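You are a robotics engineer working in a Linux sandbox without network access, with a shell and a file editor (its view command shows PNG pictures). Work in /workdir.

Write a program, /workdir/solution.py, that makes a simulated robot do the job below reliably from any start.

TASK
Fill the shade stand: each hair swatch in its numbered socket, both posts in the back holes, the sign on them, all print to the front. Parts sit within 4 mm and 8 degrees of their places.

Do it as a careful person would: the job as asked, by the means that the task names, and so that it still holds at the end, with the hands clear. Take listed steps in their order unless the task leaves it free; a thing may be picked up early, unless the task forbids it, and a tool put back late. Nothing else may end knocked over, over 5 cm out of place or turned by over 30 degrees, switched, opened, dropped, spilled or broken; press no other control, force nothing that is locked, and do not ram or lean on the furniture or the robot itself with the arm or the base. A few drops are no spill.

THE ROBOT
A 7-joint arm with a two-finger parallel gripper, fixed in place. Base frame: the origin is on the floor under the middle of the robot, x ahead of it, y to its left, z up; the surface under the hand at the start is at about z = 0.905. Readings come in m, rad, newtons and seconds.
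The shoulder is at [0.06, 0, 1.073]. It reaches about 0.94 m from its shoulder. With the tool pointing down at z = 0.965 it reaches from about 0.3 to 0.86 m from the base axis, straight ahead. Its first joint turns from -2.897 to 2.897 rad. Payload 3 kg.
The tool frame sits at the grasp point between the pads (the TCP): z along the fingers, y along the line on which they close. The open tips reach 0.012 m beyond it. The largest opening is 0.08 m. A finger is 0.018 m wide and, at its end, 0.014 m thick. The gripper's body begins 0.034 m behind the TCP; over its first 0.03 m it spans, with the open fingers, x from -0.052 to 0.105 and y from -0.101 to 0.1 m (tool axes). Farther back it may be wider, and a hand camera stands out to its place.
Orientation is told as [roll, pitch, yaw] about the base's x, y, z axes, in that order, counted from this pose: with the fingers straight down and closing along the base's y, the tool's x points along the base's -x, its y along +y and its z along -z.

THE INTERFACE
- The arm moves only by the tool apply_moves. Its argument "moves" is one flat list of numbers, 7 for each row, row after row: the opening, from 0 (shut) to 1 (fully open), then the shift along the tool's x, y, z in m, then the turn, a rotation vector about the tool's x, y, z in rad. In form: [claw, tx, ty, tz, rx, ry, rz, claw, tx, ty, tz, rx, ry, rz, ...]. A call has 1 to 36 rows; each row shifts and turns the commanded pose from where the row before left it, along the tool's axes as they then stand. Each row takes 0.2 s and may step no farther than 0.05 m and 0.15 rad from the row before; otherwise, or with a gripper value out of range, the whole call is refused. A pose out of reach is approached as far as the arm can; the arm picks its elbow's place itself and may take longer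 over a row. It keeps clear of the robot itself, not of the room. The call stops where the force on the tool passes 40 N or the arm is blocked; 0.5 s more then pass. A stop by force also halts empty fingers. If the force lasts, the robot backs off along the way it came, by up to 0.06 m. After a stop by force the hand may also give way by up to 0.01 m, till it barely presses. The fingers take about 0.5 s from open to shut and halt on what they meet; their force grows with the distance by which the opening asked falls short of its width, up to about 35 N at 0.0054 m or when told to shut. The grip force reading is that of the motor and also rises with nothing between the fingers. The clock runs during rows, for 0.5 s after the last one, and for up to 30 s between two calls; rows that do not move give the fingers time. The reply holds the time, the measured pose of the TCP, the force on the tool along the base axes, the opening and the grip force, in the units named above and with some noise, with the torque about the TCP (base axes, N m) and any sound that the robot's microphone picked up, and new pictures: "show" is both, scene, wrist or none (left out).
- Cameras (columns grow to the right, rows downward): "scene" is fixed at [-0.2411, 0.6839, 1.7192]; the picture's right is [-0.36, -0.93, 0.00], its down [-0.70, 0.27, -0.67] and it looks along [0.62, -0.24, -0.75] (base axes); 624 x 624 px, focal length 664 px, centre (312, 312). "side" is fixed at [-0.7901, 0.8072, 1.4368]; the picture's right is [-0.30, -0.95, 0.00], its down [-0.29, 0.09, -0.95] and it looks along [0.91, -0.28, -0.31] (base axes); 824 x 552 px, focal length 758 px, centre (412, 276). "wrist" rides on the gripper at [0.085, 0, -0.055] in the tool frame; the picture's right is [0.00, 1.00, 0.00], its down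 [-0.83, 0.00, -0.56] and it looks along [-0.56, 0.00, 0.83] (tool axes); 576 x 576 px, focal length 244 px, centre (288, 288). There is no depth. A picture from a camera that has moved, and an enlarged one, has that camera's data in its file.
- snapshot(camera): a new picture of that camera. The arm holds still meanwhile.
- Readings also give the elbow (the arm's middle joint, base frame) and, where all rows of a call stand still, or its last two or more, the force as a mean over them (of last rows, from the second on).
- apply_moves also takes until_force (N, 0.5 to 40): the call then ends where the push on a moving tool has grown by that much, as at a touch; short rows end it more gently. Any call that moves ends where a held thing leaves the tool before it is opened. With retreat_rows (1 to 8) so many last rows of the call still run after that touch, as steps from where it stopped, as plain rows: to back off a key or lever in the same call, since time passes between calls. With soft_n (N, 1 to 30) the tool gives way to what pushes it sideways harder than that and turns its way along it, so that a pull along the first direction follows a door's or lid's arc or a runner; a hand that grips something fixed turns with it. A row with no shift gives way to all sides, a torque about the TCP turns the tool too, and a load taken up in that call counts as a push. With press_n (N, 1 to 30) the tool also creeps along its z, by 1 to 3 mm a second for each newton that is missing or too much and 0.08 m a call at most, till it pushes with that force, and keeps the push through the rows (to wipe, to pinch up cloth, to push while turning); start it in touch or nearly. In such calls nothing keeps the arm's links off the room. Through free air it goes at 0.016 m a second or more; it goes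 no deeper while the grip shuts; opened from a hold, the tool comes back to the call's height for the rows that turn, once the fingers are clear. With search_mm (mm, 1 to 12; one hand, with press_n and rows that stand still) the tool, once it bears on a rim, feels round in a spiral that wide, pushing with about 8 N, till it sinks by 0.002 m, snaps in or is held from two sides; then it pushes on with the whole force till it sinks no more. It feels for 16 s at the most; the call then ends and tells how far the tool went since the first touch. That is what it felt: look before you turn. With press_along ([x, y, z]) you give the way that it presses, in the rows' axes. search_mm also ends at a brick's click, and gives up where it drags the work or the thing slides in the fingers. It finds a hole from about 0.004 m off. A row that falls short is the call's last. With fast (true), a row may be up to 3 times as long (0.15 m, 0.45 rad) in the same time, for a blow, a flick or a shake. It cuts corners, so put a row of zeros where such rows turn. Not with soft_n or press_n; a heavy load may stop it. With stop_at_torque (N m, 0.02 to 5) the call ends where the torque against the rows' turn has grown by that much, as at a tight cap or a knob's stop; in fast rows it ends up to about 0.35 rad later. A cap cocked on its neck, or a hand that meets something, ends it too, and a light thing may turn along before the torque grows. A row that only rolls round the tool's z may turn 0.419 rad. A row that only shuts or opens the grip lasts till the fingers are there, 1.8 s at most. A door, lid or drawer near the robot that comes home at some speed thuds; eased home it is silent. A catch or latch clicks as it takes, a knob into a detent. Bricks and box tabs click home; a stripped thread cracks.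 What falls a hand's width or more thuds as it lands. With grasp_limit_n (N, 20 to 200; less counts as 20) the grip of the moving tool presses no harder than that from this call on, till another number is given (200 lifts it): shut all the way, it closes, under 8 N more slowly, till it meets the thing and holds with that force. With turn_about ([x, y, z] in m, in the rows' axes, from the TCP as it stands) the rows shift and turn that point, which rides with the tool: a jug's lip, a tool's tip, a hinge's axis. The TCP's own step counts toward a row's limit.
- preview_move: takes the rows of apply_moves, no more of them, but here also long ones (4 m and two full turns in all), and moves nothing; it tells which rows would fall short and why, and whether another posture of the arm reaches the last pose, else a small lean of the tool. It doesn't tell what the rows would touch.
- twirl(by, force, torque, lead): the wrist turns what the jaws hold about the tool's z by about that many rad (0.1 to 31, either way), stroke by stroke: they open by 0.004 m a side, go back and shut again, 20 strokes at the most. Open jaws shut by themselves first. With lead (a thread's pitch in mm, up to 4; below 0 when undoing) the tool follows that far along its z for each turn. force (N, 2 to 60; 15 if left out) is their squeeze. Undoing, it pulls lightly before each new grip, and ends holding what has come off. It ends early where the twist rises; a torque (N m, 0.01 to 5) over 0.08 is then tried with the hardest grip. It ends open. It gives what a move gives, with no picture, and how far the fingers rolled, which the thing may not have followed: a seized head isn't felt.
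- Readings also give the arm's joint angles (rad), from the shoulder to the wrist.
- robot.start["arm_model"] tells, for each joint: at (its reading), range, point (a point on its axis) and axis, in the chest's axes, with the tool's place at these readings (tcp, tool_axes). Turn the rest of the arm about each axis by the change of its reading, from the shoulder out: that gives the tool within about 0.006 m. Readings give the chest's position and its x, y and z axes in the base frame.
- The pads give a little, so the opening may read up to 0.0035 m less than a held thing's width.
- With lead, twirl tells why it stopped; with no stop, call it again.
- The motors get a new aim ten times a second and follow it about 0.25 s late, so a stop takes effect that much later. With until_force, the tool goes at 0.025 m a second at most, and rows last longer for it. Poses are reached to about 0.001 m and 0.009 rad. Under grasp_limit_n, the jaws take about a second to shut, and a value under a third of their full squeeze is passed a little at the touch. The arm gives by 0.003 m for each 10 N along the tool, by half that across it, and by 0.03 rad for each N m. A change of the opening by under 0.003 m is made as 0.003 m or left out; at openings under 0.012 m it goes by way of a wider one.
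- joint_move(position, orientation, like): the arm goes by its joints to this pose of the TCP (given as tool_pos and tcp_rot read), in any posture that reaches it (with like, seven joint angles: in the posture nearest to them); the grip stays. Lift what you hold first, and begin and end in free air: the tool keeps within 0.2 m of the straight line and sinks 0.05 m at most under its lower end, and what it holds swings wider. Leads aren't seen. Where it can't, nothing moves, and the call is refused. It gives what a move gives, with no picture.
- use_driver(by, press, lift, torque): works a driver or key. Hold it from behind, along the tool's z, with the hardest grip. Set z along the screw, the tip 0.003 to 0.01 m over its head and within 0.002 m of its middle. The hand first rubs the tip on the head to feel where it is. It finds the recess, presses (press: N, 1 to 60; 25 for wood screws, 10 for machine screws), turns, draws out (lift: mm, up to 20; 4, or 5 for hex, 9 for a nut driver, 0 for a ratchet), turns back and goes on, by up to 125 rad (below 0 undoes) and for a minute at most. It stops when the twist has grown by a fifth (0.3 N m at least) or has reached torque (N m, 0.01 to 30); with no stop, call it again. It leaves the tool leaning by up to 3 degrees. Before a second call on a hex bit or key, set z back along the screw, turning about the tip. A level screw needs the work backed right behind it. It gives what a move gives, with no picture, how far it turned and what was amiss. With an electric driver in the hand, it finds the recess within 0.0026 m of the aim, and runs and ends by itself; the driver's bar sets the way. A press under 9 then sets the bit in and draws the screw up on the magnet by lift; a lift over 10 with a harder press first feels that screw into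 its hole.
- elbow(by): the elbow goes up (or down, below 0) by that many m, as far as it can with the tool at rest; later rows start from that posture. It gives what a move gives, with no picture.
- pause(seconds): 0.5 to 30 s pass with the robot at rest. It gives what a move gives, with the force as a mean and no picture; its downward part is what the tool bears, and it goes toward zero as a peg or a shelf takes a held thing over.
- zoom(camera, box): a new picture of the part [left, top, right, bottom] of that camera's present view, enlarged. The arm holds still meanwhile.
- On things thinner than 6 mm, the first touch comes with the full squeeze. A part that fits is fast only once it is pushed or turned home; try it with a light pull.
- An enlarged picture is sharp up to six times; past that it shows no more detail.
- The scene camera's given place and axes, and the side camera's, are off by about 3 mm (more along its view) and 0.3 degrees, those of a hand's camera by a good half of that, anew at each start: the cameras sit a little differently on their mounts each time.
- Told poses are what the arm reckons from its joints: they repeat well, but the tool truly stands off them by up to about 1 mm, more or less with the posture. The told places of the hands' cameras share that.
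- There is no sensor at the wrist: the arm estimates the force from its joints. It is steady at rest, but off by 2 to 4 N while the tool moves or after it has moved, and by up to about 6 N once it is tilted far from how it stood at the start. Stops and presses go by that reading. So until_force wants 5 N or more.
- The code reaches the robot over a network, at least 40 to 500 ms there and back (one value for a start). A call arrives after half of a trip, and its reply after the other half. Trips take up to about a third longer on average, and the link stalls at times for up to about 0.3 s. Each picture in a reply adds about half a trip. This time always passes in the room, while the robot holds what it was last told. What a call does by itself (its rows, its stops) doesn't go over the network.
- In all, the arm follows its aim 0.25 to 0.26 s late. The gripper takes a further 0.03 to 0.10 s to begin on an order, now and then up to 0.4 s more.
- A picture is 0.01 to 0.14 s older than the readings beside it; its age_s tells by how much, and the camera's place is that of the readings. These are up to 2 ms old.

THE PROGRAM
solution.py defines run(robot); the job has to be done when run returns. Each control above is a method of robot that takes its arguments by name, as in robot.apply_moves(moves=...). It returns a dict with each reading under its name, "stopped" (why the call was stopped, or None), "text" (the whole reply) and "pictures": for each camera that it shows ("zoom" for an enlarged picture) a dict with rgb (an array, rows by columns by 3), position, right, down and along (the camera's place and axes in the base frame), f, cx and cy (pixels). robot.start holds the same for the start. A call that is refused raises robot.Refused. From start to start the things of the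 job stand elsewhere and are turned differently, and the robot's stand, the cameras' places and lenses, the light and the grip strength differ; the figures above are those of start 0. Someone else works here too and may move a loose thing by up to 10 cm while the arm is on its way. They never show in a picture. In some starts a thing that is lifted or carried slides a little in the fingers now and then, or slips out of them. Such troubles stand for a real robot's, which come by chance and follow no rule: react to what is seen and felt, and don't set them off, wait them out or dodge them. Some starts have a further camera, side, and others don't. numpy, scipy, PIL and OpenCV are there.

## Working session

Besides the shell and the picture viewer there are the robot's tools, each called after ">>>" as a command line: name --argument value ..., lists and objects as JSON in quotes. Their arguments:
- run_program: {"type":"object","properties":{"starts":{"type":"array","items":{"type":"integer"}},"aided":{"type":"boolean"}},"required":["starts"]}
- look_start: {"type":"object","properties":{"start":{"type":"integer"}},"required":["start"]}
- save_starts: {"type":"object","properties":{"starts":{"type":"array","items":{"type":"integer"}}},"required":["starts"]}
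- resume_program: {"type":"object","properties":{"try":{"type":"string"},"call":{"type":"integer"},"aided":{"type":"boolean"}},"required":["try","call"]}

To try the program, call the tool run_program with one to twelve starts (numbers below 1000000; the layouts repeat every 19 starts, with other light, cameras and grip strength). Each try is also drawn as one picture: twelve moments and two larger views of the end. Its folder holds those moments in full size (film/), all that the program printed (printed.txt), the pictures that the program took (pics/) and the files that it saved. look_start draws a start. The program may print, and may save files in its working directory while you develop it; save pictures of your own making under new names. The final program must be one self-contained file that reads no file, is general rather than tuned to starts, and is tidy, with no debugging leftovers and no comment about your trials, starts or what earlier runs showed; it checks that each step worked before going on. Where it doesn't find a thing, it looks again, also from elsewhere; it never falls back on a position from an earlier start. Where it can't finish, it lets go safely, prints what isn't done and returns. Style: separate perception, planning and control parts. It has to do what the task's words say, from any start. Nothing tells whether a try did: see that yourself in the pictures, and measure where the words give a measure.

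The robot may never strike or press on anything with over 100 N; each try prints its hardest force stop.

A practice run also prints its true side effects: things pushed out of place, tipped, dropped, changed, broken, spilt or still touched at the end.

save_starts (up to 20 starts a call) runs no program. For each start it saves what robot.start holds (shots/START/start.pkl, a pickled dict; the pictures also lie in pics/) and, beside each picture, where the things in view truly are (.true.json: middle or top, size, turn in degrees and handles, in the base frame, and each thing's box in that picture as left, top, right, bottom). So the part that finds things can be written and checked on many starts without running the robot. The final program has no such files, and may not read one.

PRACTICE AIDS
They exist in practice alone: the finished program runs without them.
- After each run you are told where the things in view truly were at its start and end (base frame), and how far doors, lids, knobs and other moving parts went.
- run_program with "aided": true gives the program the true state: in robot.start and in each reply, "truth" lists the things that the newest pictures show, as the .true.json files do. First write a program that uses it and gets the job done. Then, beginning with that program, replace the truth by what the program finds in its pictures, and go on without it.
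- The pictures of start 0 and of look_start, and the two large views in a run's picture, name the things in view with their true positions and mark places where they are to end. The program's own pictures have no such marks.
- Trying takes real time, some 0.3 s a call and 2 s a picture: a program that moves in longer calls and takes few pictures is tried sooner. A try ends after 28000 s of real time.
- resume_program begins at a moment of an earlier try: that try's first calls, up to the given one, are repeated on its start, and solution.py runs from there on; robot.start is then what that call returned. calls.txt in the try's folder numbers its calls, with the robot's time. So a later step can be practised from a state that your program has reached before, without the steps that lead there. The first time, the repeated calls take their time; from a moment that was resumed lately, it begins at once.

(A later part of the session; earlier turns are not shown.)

```bash
cd /workdir && wc -l src/*.py dev/*.py && cat dev/build.sh && cat src/a_geometry.py src/b_shapes.py
```

```text
   186 src/a_geometry.py
   106 src/b_shapes.py
   214 src/c_perception.py
   145 src/d_search.py
    48 src/e_print.py
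   182 src/h_plan.py
    93 src/m_arm.py
   143 src/n_scout.py
   106 src/p_job.py
  1223 dev/_sol.py
    34 dev/base.py
    11 dev/cal0.py
    22 dev/cal1.py
    30 dev/cal2.py
    25 dev/col.py
    40 dev/exp1.py
    24 dev/exp2.py
    20 dev/held.py
    38 dev/hook.py
    14 dev/ins.py
     6 dev/k1.py
    21 dev/k10.py
     4 dev/k11.py
     7 dev/k12.py
     8 dev/k13.py
    19 dev/k2.py
    10 dev/k3.py
    12 dev/k4.py
    12 dev/k5.py
     7 dev/k6.py
     6 dev/k7.py
    11 dev/k8.py
     8 dev/k9.py
    92 dev/lib.py
    13 dev/m1.py
     7 dev/m2.py
    13 dev/mont.py
    10 dev/shots.py
    15 dev/t_coarse.py
    19 dev/tl.py
    26 dev/u.py
  3030 total
#!/bin/bash
# usage: build.sh [extra dev files...]
cd /workdir; cat src/[a-z]_*.py "$@" > solution.py; python -m py_compile solution.py && wc -l solution.py
"""Fill the shade stand: twelve hair swatches, two posts and the sign.

The file has four parts: geometry (the shapes of the things), perception (pictures to
poses), planning (grips and paths that touch nothing) and control (the arm and the job).
Poses are 4 x 4 matrices in the base frame, lengths are in metres unless marked MM.
"""
import copy
import functools
import itertools

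import cv2
import numpy as np
from scipy.ndimage import gaussian_filter1d
from scipy.optimize import least_squares, linear_sum_assignment
from scipy.spatial.transform import Rotation

# ======================================================================================
# Geometry
# ======================================================================================

MM = 0.001
DEG = np.pi / 180
X, Y, Z = np.eye(3)
TABLE_Z = 0.905


def pose(shift=(0, 0, 0), turn=(0, 0, 0)):
    """The pose with this origin and this rotation vector."""
    out = np.eye(4)
    out[:3, :3] = Rotation.from_rotvec(np.array(turn, float)).as_matrix()
    out[:3, 3] = shift
    return out


def poses(shifts, turns):
    out = np.tile(np.eye(4), (len(shifts), 1, 1))
    out[:, :3, :3] = Rotation.from_rotvec(turns).as_matrix()
    out[:, :3, 3] = shifts
    return out


def frame(x, y, z, origin):
    out = np.eye(4)
    out[:3] = np.column_stack([x, y, z, origin])
    return out


def moved(start, shift):
    """The same pose, shifted along the base axes."""
    return pose(shift) @ start


def inverse(transform):
    return np.linalg.inv(transform)


def apply(transform, points):
    """Points (..., 3) carried by one pose, or points (m, 3) by a stack of n poses."""
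    if transform.ndim == 2:
        return points @ transform[:3, :3].T + transform[:3, 3]
    return points @ transform[:, :3, :3].transpose(0, 2, 1) + transform[:, None, :3, 3]


def turn_of(transform):
    return Rotation.from_matrix(transform[:3, :3]).as_rotvec()


def gap(first, second):
    """Distance and angle between two poses."""
    step = inverse(first) @ second
    return np.linalg.norm(step[:3, 3]), np.linalg.norm(turn_of(step))


def yaw_of(transform):
    return np.arctan2(transform[1, 0], transform[0, 0])


def unit(vectors):
    return vectors / np.maximum(np.linalg.norm(vectors, axis=-1, keepdims=True), 1e-12)


def wrapped(angle):
    return (angle + np.pi) % (2 * np.pi) - np.pi


class Box:
    """A block of a shape, given by its spans in millimetres."""

    def __init__(self, xs, ys, zs, tone=None, radius=0.0, sharp=True):
        self.low, self.high = np.array([xs, ys, zs], float).T * MM
        self.tone, self.radius, self.sharp = tone, radius * MM, sharp
        self.centre, self.half = (self.low + self.high) / 2, (self.high - self.low) / 2

    def distance(self, points):
        """Signed distance of the points from the block."""
        over = np.abs(points - self.centre) - self.half
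        return np.linalg.norm(np.maximum(over, 0), axis=-1) + np.minimum(over.max(-1), 0)

    def crossed(self, starts, ends, margin=0.0):
        """Which of the segments pass through the block, grown by the margin."""
        run = ends - starts
        run = np.where(np.abs(run) < 1e-9, 1e-9, run)
        first = (self.low - margin - starts) / run
        second = (self.high + margin - starts) / run
        enter = np.maximum(np.minimum(first, second).max(-1), 0)
        return enter < np.minimum(np.maximum(first, second).min(-1), 1)

    def surface(self, pitch):
        """Points that cover the faces, edges and corners."""
        ticks = [np.linspace(a, b, int(np.ceil((b - a) / pitch)) + 1)
                 for a, b in zip(self.low, self.high)]
        grid = np.stack(np.meshgrid(*ticks), -1).reshape(-1, 3)
        return grid[self.distance(grid) > -1e-6]


class Shape:
    """Blocks, and labels printed on their fronts, with the edges cut into short pieces.

    Each piece lies between two faces with the normals `first` and `second`; for a label,
    `first` is the normal of its face and `second` points away from the label.
    """

    def __init__(self, boxes, labels=(), piece=10.0):
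        self.boxes, self.labels = list(boxes), list(labels)
        self.corners = np.concatenate([box.surface(1.0) for box in self.boxes])
        self.centre = (self.corners.min(0) + self.corners.max(0)) / 2
        rows = []
        for box in self.boxes + self.labels:
            printed = box in self.labels
            for along, (one, two) in enumerate(((1, 2), (0, 2), (1, 0))):
                length = 2 * (box.half[along] - max(box.radius, 1.2 * MM))
                if length <= 0:
                    continue
                count = max(1, round(length / (piece * MM)))
                for sign_one, sign_two in itertools.product((-1,) if printed else (-1, 1), (-1, 1)):
                    first, second = sign_one * np.eye(3)[one], sign_two * np.eye(3)[two]
                    middle = box.centre + (first + second) * (box.half - box.radius)
                    half = np.eye(3)[along] * length / count / 2
                    rows += [(middle + half * (2 * i + 1 - count), half, first, second,
                              box.radius, printed, box.sharp, box.tone or "") for i in range(count)]
        rows = [row for row in rows if row[5] or self.distance(
            row[0] + (row[2] + row[3]) * (row[4] + 0.3 * MM)) > 0]
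        (self.middle, self.half, self.first, self.second,
         self.radius, self.printed, self.sharp, self.tone) = map(np.array, zip(*rows))

    def distance(self, points):
        return np.min([box.distance(points) for box in self.boxes], 0)

    def surface(self, pitch):
        return np.concatenate([box.surface(pitch) for box in self.boxes])

    def outline(self, eyes):
        """For eyes (n, 3): which pieces show as an outline, where, and their outward ways."""
        sight = unit(eyes[:, None] - self.middle)
        first, second = (sight * self.first).sum(-1), (sight * self.second).sum(-1)
        shown = np.where(self.printed, first > 0.12, first * second < 0)
        outward = unit(np.cross(self.half, sight))
        away = self.second + self.first * ~self.printed[:, None]
        outward *= np.sign((outward * away).sum(-1, keepdims=True))
        return shown, self.middle + outward * self.radius[:, None], outward


class Solid:
    """Placed shapes as one set of blocks, for measuring clearances."""

    def __init__(self, things):
        placed = [(box, where) for shape, where in things for box in shape.boxes]
        self.centres = np.array([apply(where, box.centre) for box, where in placed])
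        self.axes = np.array([where[:3, :3].T for _, where in placed])
        self.halves = np.array([box.half for box, _ in placed])
        self.spans = (np.abs(self.axes) * self.halves[..., None]).sum(1)

    def clearance(self, other, far=0.05):
        """The least gap to the other solid, up to `far`; below zero where they overlap."""
        apart = np.abs(self.centres[:, None] - other.centres) - self.spans[:, None] - other.spans
        mine, theirs = np.nonzero(apart.max(-1) < far)
        first, second = self.axes[mine], other.axes[theirs]
        crossed = np.cross(first[:, :, None], second[:, None]).reshape(-1, 9, 3)
        usable = np.linalg.norm(crossed, axis=-1, keepdims=True) > 1e-3
        ways = np.concatenate([first, second, np.where(usable, unit(crossed), Z)], 1)
        gaps = np.abs(ways @ (self.centres[mine] - other.centres[theirs])[..., None])
        for axes, halves in ((first, self.halves[mine]), (second, other.halves[theirs])):
            gaps -= np.abs(ways @ axes.transpose(0, 2, 1)) @ halves[..., None]
        return gaps.max(1).min(initial=far)


class Kind:
    """What all parts of one sort have in common; lengths are given in millimetres.

    depth: how far it goes into or onto its mate; heights: where it may be gripped, best first;
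    widths: its thickness there for each turn of the hand (degrees); lead: how far off its middle,
    towards the camera, it is held; face: where its print is; alike: moves that leave it the same;
    eyes: from where, beside its middle, to look at it.
    """

    def __init__(self, name, shape, depth, heights, widths, eyes, lead=0, tips=(0,), face=None,
                 alike=(np.eye(4),)):
        self.name, self.shape, self.face, self.alike = name, shape, face, alike
        self.tips = np.array(tips) * DEG
        self.depth, self.heights, self.lead = depth * MM, np.array(heights) * MM, lead * MM
        self.widths = {turn * DEG: width * MM for turn, width in widths.items()}
        self.eyes = np.array(eyes) * MM


def hand_shape(opening):
    """The hand in the tool frame, with its fingers this far apart."""
    return hand_in_millimetres(round(opening / MM))


@functools.cache
def hand_in_millimetres(opening):
    half = opening / 2
    boxes = [Box((-21, 21), (-103, 103), (-120, -36)), Box((-53, -29), (-18, 18), (-88, -49)),
             Box((76, 111), (-13, 13), (-88, -52)), Box((20, 85), (-7, 7), (-105, -72)),
             Box((-46, 46), (-92, 106), (-260, -112))]
    for side in (-1, 1):
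        boxes += [Box((-9, 9), sorted((side * half, side * (half + 14.5))), (-10, 10.5)),
                  Box((-11, 11), sorted((side * (half + 8), side * (half + 27))), (-36, -10))]
    return Shape(boxes, piece=1000)


# Every thing has x to its right, y to its back and z up, with its print facing -y.
COLUMNS = (np.arange(6) - 2.5) * 46
STAND = Shape(
    [Box((-143, 143), (-59, -11), (0, 30), "dark"), Box((-143, 143), (-11, 59), (0, 60), "dark")],
    [Box((x - 19.3, x + 19.3), (-11.6, -11.6), (35, 57.7), "white") for x in COLUMNS], piece=16)
HOLDER = Shape([Box((-88, 88), (-66, -23), (0, 22), "wood"), Box((-88, 88), (23, 66), (0, 22), "wood"),
                Box((-88, 88), (-23, 23), (0, 4), "wood")], piece=16)
# In the stand's frame: the counter, and the room that is left to the salon's things behind it.
ROOM = Shape([Box((-900, 900), (-260, 600), (-100, 0)), Box((-900, 900), (175, 600), (0, 100)),
              Box((-900, 900), (290, 600), (0, 400))], piece=1000)
UNSEEN = Shape([Box((-900, 900), (-260, 600), (0, 135))], piece=1000)

SWATCH = Kind(
    "swatch",
    Shape([Box((-7, 7), (-3.5, 3.5), (0, 18), "white", 1.0), Box((-13, 13), (-8, 8), (16, 36), "white", 1.5),
           Box((-12.5, 12.5), (-6, 6), (36, 82), "hair", sharp=False)], piece=2.6),
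    depth=16, heights=(70, 60, 50), widths={180: 12, 0: 12, 90: 25, 270: 25}, eyes=[(25, -60, 160)],
    face=Box((-11, 11), (-8, -8), (17.5, 34.5)))
POST = Kind(
    "post", Shape([Box((-6, 6), (-6, 6), (0, 125), "gold", 0.7)], piece=8),
    depth=24, heights=(111, 95, 80, 62), widths={180: 12, 0: 12, 90: 12, 270: 12}, eyes=[(70, -70, 170)],
    alike=[pose(turn=quarter * 90 * DEG * Z) @ flip
           for flip in (np.eye(4), pose(125 * MM * Z, np.pi * X)) for quarter in range(4)])
SIGN = Kind(
    "sign", Shape([Box((-125, 125), (-11, 11), (0, 50), "dark")], piece=10),
    depth=20, heights=(37,), widths={180: 22, 0: 22}, eyes=[(0, 0, 240)], lead=40,
    tips=(0, 8, -8, 16, -16, 22, -22, 28, -28, 34, -34),
    face=Box((-100, 100), (-11, -11), (8, 42)))

# Where the feet of the parts go, in the frames of the stand and of a holder.
SOCKETS = np.array([(x, y, z) for y, z in ((-35, 14), (12.1, 44)) for x in COLUMNS]) * MM
NUMERALS = np.array([(x, y, z) for y, z in ((-50.5, 30), (-2.8, 60)) for x in COLUMNS]) * MM
POST_HOLES = np.array([(-100, 47.1, 36), (100, 47.1, 36)]) * MM
SIGN_SEAT = np.array([0, 47.1, 141]) * MM
SLOTS = np.array([(x, y, 5.5) for y in (-45, 45) for x in (-66, -22, 22, 66)]) * MM


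class Part:
    """A thing to be placed: where it is believed to be (None if lost), and where it belongs."""

    def __init__(self, kind, where):
        self.kind, self.shape, self.name = kind, kind.shape, kind.name
        self.pose, self.last_seen = where, where
        self.place = None
        self.placed = False


class Scene:
    """What is known of the things on the counter."""

    def __init__(self):
        self.stand = None
        self.holders, self.parts = [], []
        self.surveyed = False

    def things(self, but=None):
        fixtures = [(STAND, self.stand)] + [(HOLDER, holder) for holder in self.holders]
        return fixtures + [(part.shape, part.pose) for part in self.parts
                           if part is not but and part.pose is not None]

    def solid(self, but=None):
        room = [ROOM] if self.surveyed else [ROOM, UNSEEN]
        return Solid([(shape, self.stand) for shape in room] + self.things(but))

    def has_room_for(self, shape, where, but=None):
        return Solid([(shape, where)]).clearance(Solid(self.things(but))) > -4 * MM

    def of_kind(self, kind):
        return [part for part in self.parts if part.kind is kind]
```

```bash
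cd /workdir && cat src/c_perception.py src/d_search.py
```

```text
# ======================================================================================
# Perception
# ======================================================================================

EDGE_CONTRAST = {"dark": (-1 / 3, -1 / 3, -1 / 3), "white": (0, 0.3, 0.7), "wood": (1, 0, -1)}


class Camera:
    """What is learnt about one camera: how it sits on its mount, and its colour cast."""

    def __init__(self):
        self.offset = np.eye(4)
        self.white = None


class View:
    """One picture, with the place of its camera and the things that may hide others in it."""

    def __init__(self, picture, camera, hand=None):
        self.rgb = np.asarray(picture["rgb"], np.float32)
        self.f, self.middle = picture["f"], np.array([picture["cx"], picture["cy"]])
        self.size = np.array(self.rgb.shape[1::-1])
        axes = np.column_stack([picture[key] for key in ("right", "down", "along")])
        self.told = frame(*Rotation.from_matrix(axes).as_matrix().T, picture["position"])
        self.camera, self.hand = camera, hand
        self.maps = {}

    @property
    def pose(self):
        return self.told @ self.camera.offset

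    @property
    def eye(self):
        return self.pose[:3, 3]

    def from_elsewhere(self, told):
        other = copy.copy(self)
        other.told = told
        return other

    def project(self, points):
        where = self.pose
        local = (points - where[:3, 3]) @ where[:3, :3]
        return self.middle + self.f * local[..., :2] / np.maximum(local[..., 2:], 1e-3)

    def contains(self, pixels, margin=0.0):
        return ((pixels > margin) & (pixels < self.size - margin)).all(-1)

    def hidden(self, points, blockers=()):
        """Which points lie behind the hand or behind one of the placed shapes."""
        out = np.zeros(points.shape[:-1], bool)
        for shape, where in ([self.hand] if self.hand else []) + list(blockers):
            back = inverse(where)
            starts, eye = apply(back, points), apply(back, self.eye)
            for box in shape.boxes:
                if box.distance(eye) > 4 * MM:
                    out |= box.crossed(starts, eye, 0.5 * MM)
        return out

    def blended(self, points, tones, blockers):
        """Which points have, right behind them, another thing of their own material."""
        out = np.zeros(len(points), bool)
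        beyond = points + unit(points - self.eye) * 0.3
        for shape, where in blockers:
            alike = [box for box in shape.boxes + shape.labels if box.tone in tones]
            for box in alike:
                back = inverse(where)
                out |= (tones == box.tone) & box.crossed(apply(back, points), apply(back, beyond), 0.5 * MM)
        return out


def sample(image, pixels):
    """The image's values at these pixel places (..., 2)."""
    flat = pixels.reshape(-1, 2).astype(np.float32) - 0.5
    flat = np.concatenate([flat, np.zeros((-len(flat) % 1000, 2), np.float32)]).reshape(-1, 1000, 2)
    values = cv2.remap(image, flat, None, cv2.INTER_LINEAR, borderMode=cv2.BORDER_REPLICATE)
    count = pixels.size // 2
    return values.reshape(-1, *image.shape[2:])[:count].reshape(pixels.shape[:-1] + image.shape[2:])


class Edges:
    """The pieces of a shape's outline that a view should show, and where it does show them."""

    def __init__(self, view, shape, where, reach, blockers=()):
        self.view = view
        eye = apply(inverse(where), view.eye)
        shown, points, outward = (part[0] for part in shape.outline(eye[None]))
        shown = shown & shape.sharp
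        for end in (-1, 0, 1):
            beside = points + end * shape.half + outward * 1.0 * MM
            beyond = beside + unit(beside - eye) * 0.3
            for box in shape.boxes:
                shown &= ~box.crossed(beside + unit(eye - beside) * 0.5 * MM, eye, -0.2 * MM)
                shown &= ~box.crossed(beside, beyond, -0.2 * MM) | (shape.tone != box.tone)
            world = apply(where, beside)
            shown &= view.contains(view.project(world), 3) & ~view.hidden(world, blockers)
            shown &= ~view.blended(world, shape.tone, blockers)
        self.points, self.outward = points[shown], outward[shown]
        self.expected = int(shown.sum())
        self.pixels, self.normals = np.zeros((2, self.expected, 2))
        self.scale, self.weights = np.ones(self.expected), np.zeros(self.expected)
        if self.expected:
            self.measure(where, shape.half[shown], outward[shown], shape.tone[shown], reach)

    def measure(self, where, half, outward, tones, reach):
        view = self.view
        world = apply(where, self.points)
        centre = view.project(world)
        along = view.project(apply(where, self.points + half)) - centre
        normals = unit(along[:, ::-1] * (1, -1))
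        out = view.project(apply(where, self.points + outward * MM)) - centre
        normals *= np.sign((normals * out).sum(-1, keepdims=True))
        self.scale = view.f / ((world - view.eye) @ view.pose[:3, 2])
        limit = np.maximum(reach * self.scale, 1.5)
        steps = np.arange(-np.ceil(limit.max()) - 5, np.ceil(limit.max()) + 5.1, 0.5)
        spread = np.linspace(-1, 1, 13)
        pixels = (centre[:, None, None] + steps[:, None, None] * normals[:, None, None]
                  + spread[:, None] * along[:, None, None])
        profile = sample(view.rgb, pixels).mean(2)
        blur = 2 * np.clip(np.median(limit) / 8, 0.9, 2.0)
        fall = -gaussian_filter1d(profile, blur, axis=1, order=1) * blur * 2.5
        strength = np.linalg.norm(fall, axis=-1) / np.sqrt(3)
        for tone, mix in EDGE_CONTRAST.items():
            strength[tones == tone] = fall[tones == tone] @ mix
        peak = (strength >= np.roll(strength, 1, 1)) & (strength > np.roll(strength, -1, 1))
        nearness = np.clip(1 - 0.6 * (steps / limit[:, None]) ** 2, 0, 1)
        merit = np.sqrt(np.maximum(strength, 0)) * nearness * peak * (np.abs(steps) <= limit[:, None])
        best = np.clip(merit.argmax(1), 1, len(steps) - 2)
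        rows = np.arange(len(best))
        before, top, after = (strength[rows, best + k] for k in (-1, 0, 1))
        offset = steps[best] + 0.25 * (after - before) / np.maximum(2 * top - before - after, 1e-6)
        floor = 1.5 + 0.025 * profile[rows, best].mean(-1)
        self.weights = np.clip((top / floor - 1) / 5, 0, 1) * (merit[rows, best] > 0)
        self.weights *= np.clip(np.linalg.norm(along, axis=1) / 6, 0.3, 1)
        self.pixels = centre + np.where(self.weights > 0, offset, 0)[:, None] * normals
        self.normals = normals

    def misfit(self, where):
        """How far each piece lies from its edge in the picture, in metres at the thing."""
        error = self.view.project(apply(where, self.points)) - self.pixels
        return (error * self.normals).sum(-1) / self.scale

    def residuals(self, where, reach):
        """Misfits in units of their noise, levelled off for pieces that found a wrong edge."""
        noise = np.hypot(0.35 / self.scale, 0.1 * MM)
        knee = np.maximum(1.5 * noise, reach / 4)
        ratio = self.misfit(where) / knee
        share = min(1, 12 / max(self.expected, 1))  # the pieces of one view have errors in common
        return np.sign(ratio) * np.sqrt(share * self.weights * np.log1p(ratio ** 2)) * knee / noise

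    def matched(self, where):
        near = np.abs(self.misfit(where)) < np.hypot(0.8 / self.scale, 0.35 * MM)
        return near & (self.weights > 0.1)


def support(edge_sets, where):
    """The share of the expected outline that the pictures show, in its least shown direction."""
    ways = np.concatenate([edges.outward for edges in edge_sets])
    found = ways[np.concatenate([edges.matched(where) for edges in edge_sets])]
    slack = 0.3 * np.eye(3)
    shares = np.linalg.eigvals(np.linalg.solve(ways.T @ ways + slack, found.T @ found + slack))
    return min(shares.real.min(), len(found) / 10)


def fit(shape, start, views, spread, reaches, blockers=(), about=None):
    """Fits the shape's outline to the views; returns its pose and the outline's support.

    `spread` tells how far the pose may differ from `start` (mm and degrees, in the frame
    `about`), `reaches` how far from the outline each round looks for edges (mm).
    """
    about = start @ pose(shape.centre) if about is None else about
    spread = np.array(spread) * np.repeat([MM, DEG], 3)
    free, local = spread > 0, inverse(about) @ start

    def place(values):
        step = np.zeros(6)
        step[free] = values * spread[free]
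        return about @ pose(step[:3], step[3:]) @ local

    def residuals(values):
        where = place(values)
        return np.concatenate([edges.residuals(where, reach) for edges in edge_sets] + [values])

    values = np.zeros(free.sum())
    for reach in np.array(reaches) * MM:
        edge_sets = [Edges(view, shape, place(values), reach, blockers) for view in views]
        values = least_squares(residuals, values, max_nfev=15).x
    edge_sets = [Edges(view, shape, place(values), 1.5 * MM, blockers) for view in views]
    return place(values), support(edge_sets, place(values))


def calibrate(camera, views, stand, blockers, reaches, stand_known=False):
    """Finds how the camera sits on its mount, together with the stand's pose, from its outline."""
    spread = np.array([4, 4, 6, 6, 6, 6, 20, 20, 1, 50]) * MM
    spread[6:] *= not stand_known

    def place(values):
        step = values * spread
        camera.offset = pose(step[:3], step[3:6])
        return stand @ pose(step[6:9], step[9] * Z)

    def residuals(values):
        where = place(values)
        return np.concatenate([edges.residuals(where, reach) for edges in edge_sets] + [values])

    values = np.zeros(10)
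    for reach in np.array(reaches) * MM:
        where = place(values)
        edge_sets = [Edges(view, STAND, where, reach, blockers) for view in views]
        values = least_squares(residuals, values, max_nfev=20).x
    where = place(values)
    return where, support(edge_sets, where)


def colour_features(view):
    """Brightness, redness and yellowness of each pixel, free of exposure and colour cast."""
    if "features" not in view.maps:
        smooth = cv2.GaussianBlur(view.rgb, (0, 0), 1.0)
        grey = smooth.mean(-1)
        if view.camera.white is None:
            low, high = np.percentile(grey, (55, 95))
            pale = (grey > low) & (grey < high) & (smooth.min(-1) > 0.65 * smooth.max(-1))
            view.camera.white = np.median(smooth[pale] / grey[pale, None], 0)
        red, green, blue = np.moveaxis(smooth / view.camera.white, -1, 0)
        total = red + green + blue + 15
        view.maps["features"] = (grey / np.percentile(grey, 75), (red - green) / total,
                                 ((red + green) / 2 - blue) / total)
    return view.maps["features"]


def ramp(values, zero, one):
    return np.clip((values - zero) / (one - zero), 0, 1)


def tone_map(view, tone):
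    """How much each pixel looks like that material, from 0 to 1."""
    if tone not in view.maps:
        bright, red, yellow = colour_features(view)
        if tone == "dark":
            out = ramp(bright, 0.55, 0.35) * ramp(np.hypot(red, yellow), 0.12, 0.07)
        elif tone == "wood":
            out = (ramp(yellow, 0.04, 0.075) * ramp(yellow, 0.21, 0.16) * ramp(bright, 0.15, 0.3)
                   * ramp(np.abs(red - 0.47 * yellow), 0.04, 0.02))
        elif tone == "white":
            out = ramp(bright, 0.3, 0.6)
        view.maps[tone] = out.astype(np.float32)
    return view.maps[tone]


def read_tone(view, tone, points):
    """How much these points look like that material, and whether they are in sight."""
    if "sight" not in view.maps:
        view.maps["sight"] = sight = np.ones(view.rgb.shape[:2], np.float32)
        for box in view.hand[0].boxes if view.hand else ():
            surface = apply(view.hand[1], box.surface(12 * MM))
            surface = surface[(surface - view.eye) @ view.pose[:3, 2] > 25 * MM]
            if len(surface):
                cv2.fillConvexPoly(sight, cv2.convexHull(view.project(surface).astype(np.int32)), 0)
    pixels = view.project(points)
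    seen = sample(view.maps["sight"], pixels) * view.contains(pixels)
    return np.array([sample(tone_map(view, tone), pixels) * seen, seen])


class Silhouette:
    """Scores many poses of a shape at once: its material inside the outline, and not outside."""

    def __init__(self, shape, views, pitch, halo):
        self.shape, self.views, self.halo = shape, views, halo
        self.inside = []
        for box in shape.boxes:
            counts = np.maximum(np.round(2 * box.half / pitch), 1)
            ticks = [(np.arange(n) + 0.5) / n * 2 - 1 for n in counts]
            ticks[2] = [1.0] if shape.labels else ticks[2]
            points = box.centre + np.stack(np.meshgrid(*ticks), -1).reshape(-1, 3) * box.half
            self.inside.append((box.tone, points))

    def fill(self, candidates, view):
        """The shares of each candidate that look right, and that are in sight."""
        total = np.concatenate([read_tone(view, tone, apply(candidates, points))
                                for tone, points in self.inside], -1).mean(-1)
        if self.shape.labels:
            labels = apply(candidates, np.array([label.centre for label in self.shape.labels]))
            facing = (unit(labels[:, 0] - view.eye) * candidates[:, :3, 1]).sum(-1) > 0.1
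            total[0] *= 1 + 0.5 * facing * read_tone(view, "white", labels)[0].mean(1)
        return total

    def spill(self, candidates, view):
        eyes = np.einsum("nji,nj->ni", candidates[:, :3, :3], view.eye - candidates[:, :3, 3])
        shown, points, outward = self.shape.outline(eyes)
        shown &= ~self.shape.printed
        beside = points + outward * self.halo
        for box in self.shape.boxes:
            shown &= ~box.crossed(eyes[:, None], 2 * beside - eyes[:, None])
        world = apply(candidates, beside)
        values = np.zeros(shown.shape)
        for tone in {box.tone for box in self.shape.boxes}:
            pieces = self.shape.tone == tone
            values[:, pieces] = read_tone(view, tone, world[:, pieces])[0]
        return (values * shown).sum(1) / np.maximum(shown.sum(1), 1)

    def score(self, candidates, quick=False):
        totals = np.zeros((2, len(candidates)))
        for start in range(0, len(candidates), 4000):
            part = slice(start, start + 4000)
            for view in self.views:
                totals[:, part] += self.fill(candidates[part], view)
                if not quick:
                    totals[0, part] -= self.spill(candidates[part], view)
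        return totals[0] / (totals[1] + 0.3)


def distinct(shape, candidates, scores, count, apart):
    """The best candidates whose corners lie apart from those of all better ones."""
    corners = apply(candidates, shape.corners[::3])
    scores, chosen = scores.copy(), []
    while len(chosen) < count and np.isfinite(scores.max()):
        chosen.append(scores.argmax())
        scores[np.linalg.norm(corners - corners[chosen[-1]], axis=-1).max(1) < apart] = -np.inf
    return chosen


def climb(score, shape, seeds, shift, turn, rounds=7, brood=40):
    """Improves each seed by ever smaller random steps, with these spreads along the base axes."""
    random = np.random.default_rng(0)
    seeds, rows = seeds.copy(), np.arange(len(seeds))
    for size in 0.72 ** np.arange(rounds):
        steps = random.normal(size=(brood, 6)) * np.r_[shift, turn] * size
        steps[0] = 0
        centres = apply(seeds, shape.centre[None])
        tries = np.repeat(seeds[:, None], brood, 1)
        tries[..., :3, 3] -= centres
        tries = poses(steps[:, :3], steps[:, 3:]) @ tries
        tries[..., :3, 3] += centres
        scores = score(tries.reshape(-1, 4, 4)).reshape(len(seeds), brood)
        seeds, best = tries[rows, scores.argmax(1)], scores.max(1)
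    return seeds, best


def find_standing(shape, views, centre, span, count, front=None):
    """Likely poses of a shape that stands on the counter within `span` of `centre`, best first.

    A shape that looks the same from behind is turned to face within a right angle of `front`.
    """
    ticks = np.arange(-span, span, 10 * MM)
    spots = np.stack(np.meshgrid(centre[0] + ticks, centre[1] + ticks, [centre[2]]), -1).reshape(-1, 3)
    like, seen = sum(read_tone(view, shape.boxes[0].tone, spots + Z * shape.centre[2]) for view in views)
    spots = spots[like > 0.25 * (seen + 0.3)]
    if not len(spots):
        return []
    yaws = np.arange(-180, 180, 7.5) * DEG if front is None else front + np.arange(-90, 90, 7.5) * DEG
    candidates = poses(np.repeat(spots, len(yaws), 0), np.tile(yaws, len(spots))[:, None] * Z)
    rough = Silhouette(shape, views, 45 * MM, 12 * MM)
    candidates = candidates[np.argsort(-rough.score(candidates, quick=True))[:12000]]
    seeds = candidates[distinct(shape, candidates, rough.score(candidates), 12 * count, 25 * MM)]
    fine = Silhouette(shape, views, 20 * MM, 5 * MM)
    seeds, scores = climb(fine.score, shape, seeds, (8 * MM, 8 * MM, 0), (0, 0, 4 * DEG))
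    return [seeds[i] for i in distinct(shape, seeds, scores, count, 25 * MM) if scores[i] > 0.15]
```

```bash
cd /workdir && cat src/e_print.py src/h_plan.py
```

```text
def face_picture(view, where, across, up, size, pitch=0.25 * MM):
    """The grey picture of a flat patch around the origin of `where`, seen square on."""
    columns, rows = (np.arange(-length / 2, length / 2, pitch) for length in size)
    points = columns[None, :, None] * across - rows[:, None, None] * up
    return sample(view.rgb, view.project(apply(where, points))).mean(-1)


def front_picture(view, kind, where):
    face = kind.face
    return face_picture(view, where @ pose(face.centre), X, Z, 2 * face.half[::2])


def bears_print(picture):
    low, high = np.percentile(cv2.GaussianBlur(picture, (0, 0), 1.5), (4, 96))
    return high - low > 0.4 * high + 10


def glyph(picture, dark):
    """The print in a picture as a unit vector that is free of its place, size and contrast."""
    ink = cv2.GaussianBlur(picture, (0, 0), 1.0) * (-1 if dark else 1)
    ground, full = np.percentile(ink, (35, 97))
    ink = ramp(ink, ground + 0.25 * (full - ground), full).astype(np.float32)
    moments = cv2.moments(ink)
    centre = np.array([moments["m10"], moments["m01"]]) / moments["m00"]
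    spread = np.sqrt(np.array([moments["mu20"], moments["mu02"]]) / moments["m00"])
    ticks = np.linspace(-2.3, 2.3, 32)
    even = sample(ink, np.stack(np.meshgrid(ticks, ticks), -1) * spread + centre + 0.5)
    even = cv2.GaussianBlur(even, (0, 0), 1.0).ravel()
    return unit(even - even.mean())


def socket_numerals(views, stand):
    """The numeral in front of each socket of the stand, from the view most nearly above it."""
    numerals = []
    for spot in NUMERALS:
        where = stand @ pose(spot)
        view = min(views, key=lambda view: np.linalg.norm(view.eye - where[:3, 3]))
        numerals.append(glyph(face_picture(view, where, X, Y, (22 * MM, 15 * MM)), dark=False))
    return numerals


def match_numbers(fronts, numerals):
    """For each picture of a clip's front, the socket whose numeral is printed on it."""
    likeness = np.array([glyph(front, dark=True) for front in fronts]) @ np.array(numerals).T
    clips, sockets = linear_sum_assignment(-likeness)
    return {clip: (socket, likeness[clip, socket]) for clip, socket in zip(clips, sockets)}


# ======================================================================================
# Planning
# ======================================================================================

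TOOL_DOWN = pose(turn=np.pi * Y)
SHOULDER = np.array([0.06, 0, 1.073])
ROLL_MIDDLE, ROLL_FREEDOM = -45 * DEG, 145 * DEG
STEEPEST_LEAN = 56 * DEG
FULL_OPENING = 0.08


def upright_tool(position, yaw, pitch=0.0):
    """The tool pointing down with its camera on the side opposite to the heading `yaw`."""
    return pose(position, yaw * Z) @ TOOL_DOWN @ pose(turn=pitch * Y)


def lean_of(tool):
    return np.arccos(np.clip(-tool[2, 2], -1, 1))


def bearing_of(tool):
    flange = tool[:3, 3] - 0.207 * tool[:3, 2] - SHOULDER
    return np.arctan2(flange[1], flange[0])


def roll_of(tool):
    """About how far the last joint stands from the middle of its range."""
    turn = tool @ TOOL_DOWN
    heading = np.arctan2(turn[1, 0] - turn[0, 1], turn[0, 0] + turn[1, 1])
    return wrapped(bearing_of(tool) - heading - ROLL_MIDDLE)


def within_reach(tool):
    axis = tool[:3, 2]
    inward = SHOULDER - (tool[:3, 3] - 0.207 * axis)
    stretch = np.linalg.norm(inward - 0.088 * unit(inward - axis * (inward @ axis)))
    return 0.21 < stretch < 0.702 and lean_of(tool) < STEEPEST_LEAN and abs(roll_of(tool)) < ROLL_FREEDOM


def between(start, end, share):
    turned = start @ pose(turn=share * turn_of(inverse(start) @ end))
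    return moved(turned, share * (end - start)[:3, 3])


def subdivide(waypoints, shift, turn):
    """The path through the waypoints in steps no longer than these."""
    path = [waypoints[0]]
    for start, end in itertools.pairwise(waypoints):
        distance, angle = gap(start, end)
        count = int(np.ceil(max(distance / shift, angle / turn) - 1e-6))
        path += [between(start, end, (step + 1) / count) for step in range(count)]
    return path


def halfway(start, end):
    """The pose between the two for which the last joint takes the way that its range allows."""
    turn = bearing_of(end) - roll_of(end) - bearing_of(start) + roll_of(start)
    first, second = start.copy(), end.copy()
    first[:3, :3] = pose(turn=turn / 2 * Z)[:3, :3] @ start[:3, :3]
    second[:3, :3] = pose(turn=-turn / 2 * Z)[:3, :3] @ end[:3, :3]
    return between(first, second, 0.5)


def clearance(load, tool, solid):
    """The gap between the solid and the shapes that ride with the tool."""
    return Solid([(shape, tool @ where) for shape, where in load]).clearance(solid)


def bare_hand(opening):
    return [(hand_shape(opening), np.eye(4))]


def route(start, goal, load, solid, margin):
    """The lowest way up, across and down that keeps the margin; None if it is out of reach."""
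    for height in min(start[2, 3], goal[2, 3]) + np.arange(0, 0.3, 0.008):
        up, over = (moved(end, Z * max(height - end[2, 3], 0)) for end in (start, goal))
        if not all(within_reach(end) for end in (up, over) if end[2, 3] > start[2, 3] + MM):
            return None
        across = [up, halfway(up, over), over]
        if all(clearance(load, tool, solid) >= margin for tool in across) and all(
                clearance(load, tool, solid) >= margin for tool in subdivide(across, 15 * MM, 0.1)):
            return across + [goal]
    return None


def viewing_poses(eye, target, heading, mount, opening, solid):
    """Poses of the tool that show the target from near the eye, the most fitting first."""
    inward = unit((SHOULDER - eye) * (1, 1, 0))
    options = itertools.product((0, 30, 60, 100, 150), (0, 30, 70), (0, -45, 45, -90, 90, -135, 135, 180),
                                (0, -12, 12, -24, 24, -36))
    for nearer, higher, turn, pitch in sorted(
            options, key=lambda o: o[0] / 15 + o[1] / 20 + abs(o[2]) / 40 + abs(o[3]) / 12):
        tool = upright_tool((0, 0, 0), heading + turn * DEG, pitch * DEG)
        tool = moved(tool, eye + (nearer * inward + higher * Z) * MM - apply(tool, mount[:3, 3]))
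        right, down, ahead = apply(inverse(tool @ mount), target)
        in_sight = abs(right) < 0.7 * ahead and -0.9 * ahead < down < 0.12 * ahead
        if in_sight and within_reach(tool) and clearance(bare_hand(opening), tool, solid) > 25 * MM:
            yield tool


class Grip:
    """A way to hold a part: its pose in the tool frame, its width, and how unhandy that is.

    `tip` is the move over one of its bottom edges that the closing fingers give the part.
    """

    def __init__(self, held, width, cost=0.0, tip=np.eye(4)):
        self.held, self.width, self.cost, self.tip = held, width, cost, tip

    def tool_for(self, where):
        return where @ inverse(self.held)

    def taking(self, where):
        return self.tool_for(where @ self.tip)


@functools.cache
def grips_of(kind):
    grips = []
    for (rank, height), (turn, width), pitch, back, tip in itertools.product(
            enumerate(kind.heights), kind.widths.items(), range(-30, 136, 5), (0, 4, 7, 10), kind.tips):
        spot = apply(pose(turn=turn * Z), np.array([-kind.lead, 0, height]))
        tool = upright_tool(spot, turn, -pitch * DEG) @ pose(-back * MM * Z)
        edge = pose(-np.sign(tip) * width / 2 * Y)
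        cost = (abs(pitch) / 10 + 1.5 * rank + back / 2 + abs(tip) / (12 * DEG)
                + 6 * (abs(np.sin(turn)) > 0.5) + 3 * (turn == 0))
        grips.append(Grip(inverse(tool), width, cost, edge @ pose(turn=tip * X) @ inverse(edge)))
    return grips


def free_opening(tool, width, own, solid, margin):
    """An opening with which the hand is clear of the part `own` and of all else, or None."""
    for play in np.array([24, 16, 10, 6, 34, 44, 56]) * MM:
        hand = bare_hand(min(width + play, FULL_OPENING))
        if clearance(hand, tool, solid) >= margin and clearance(hand, tool, own) >= min(play / 4, 4 * MM):
            return min(width + play, FULL_OPENING)
    return None


class Goal:
    """A pose to set a part down in, and how deep it sinks into its mate on the way there."""

    def __init__(self, where, depth, final=False):
        self.pose, self.depth, self.final = where, depth, final


def goal_ranks(scene, part):
    """Lists of goals for the part, the most wanted list first."""
    yield [Goal(part.place @ same, part.kind.depth, final=True) for same in part.kind.alike]


def carrying_route(part, grip, start, goal, solid, margin):
    """The way from the tool pose `start` to the goal, or None if the part cannot be put there."""
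    put = grip.tool_for(goal.pose)
    if not within_reach(put) or clearance(bare_hand(grip.width + 6 * MM), put, solid) < margin:
        return None
    return route(start, put, bare_hand(grip.width) + [(part.shape, grip.held)], solid, 12 * MM)


def approach_of(tool):
    """Where the last stretch to a grip begins: above it, in the plane between the fingers."""
    return moved(tool, 35 * MM * unit(Z - tool[:3, 1] * tool[2, 1]))


def transfers(scene, part):
    """Grips with which the part can be taken and brought to a goal, the best first."""
    solid, own = scene.solid(but=part), Solid([(part.shape, part.pose)])
    takes = [(grip, grip.taking(part.pose)) for grip in grips_of(part.kind)]
    takes = sorted(((grip, take) for grip, take in takes if within_reach(take)),
                   key=lambda pair: pair[0].cost + abs(roll_of(pair[1])) / (90 * DEG))
    for goals in goal_ranks(scene, part):
        for margin in np.array([7, 3, 1]) * MM:
            for grip, take in takes:
                opening = free_opening(take, grip.width, own, solid, margin)
                if not opening or not within_reach(moved(approach_of(take), 15 * MM * Z)):
                    continue
                ways = ((goal, carrying_route(part, grip, take, goal, solid, margin)) for goal in goals)
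                goal, way = next((pair for pair in ways if pair[1]), (None, None))
                if way:
                    yield grip, opening, goal, way
```

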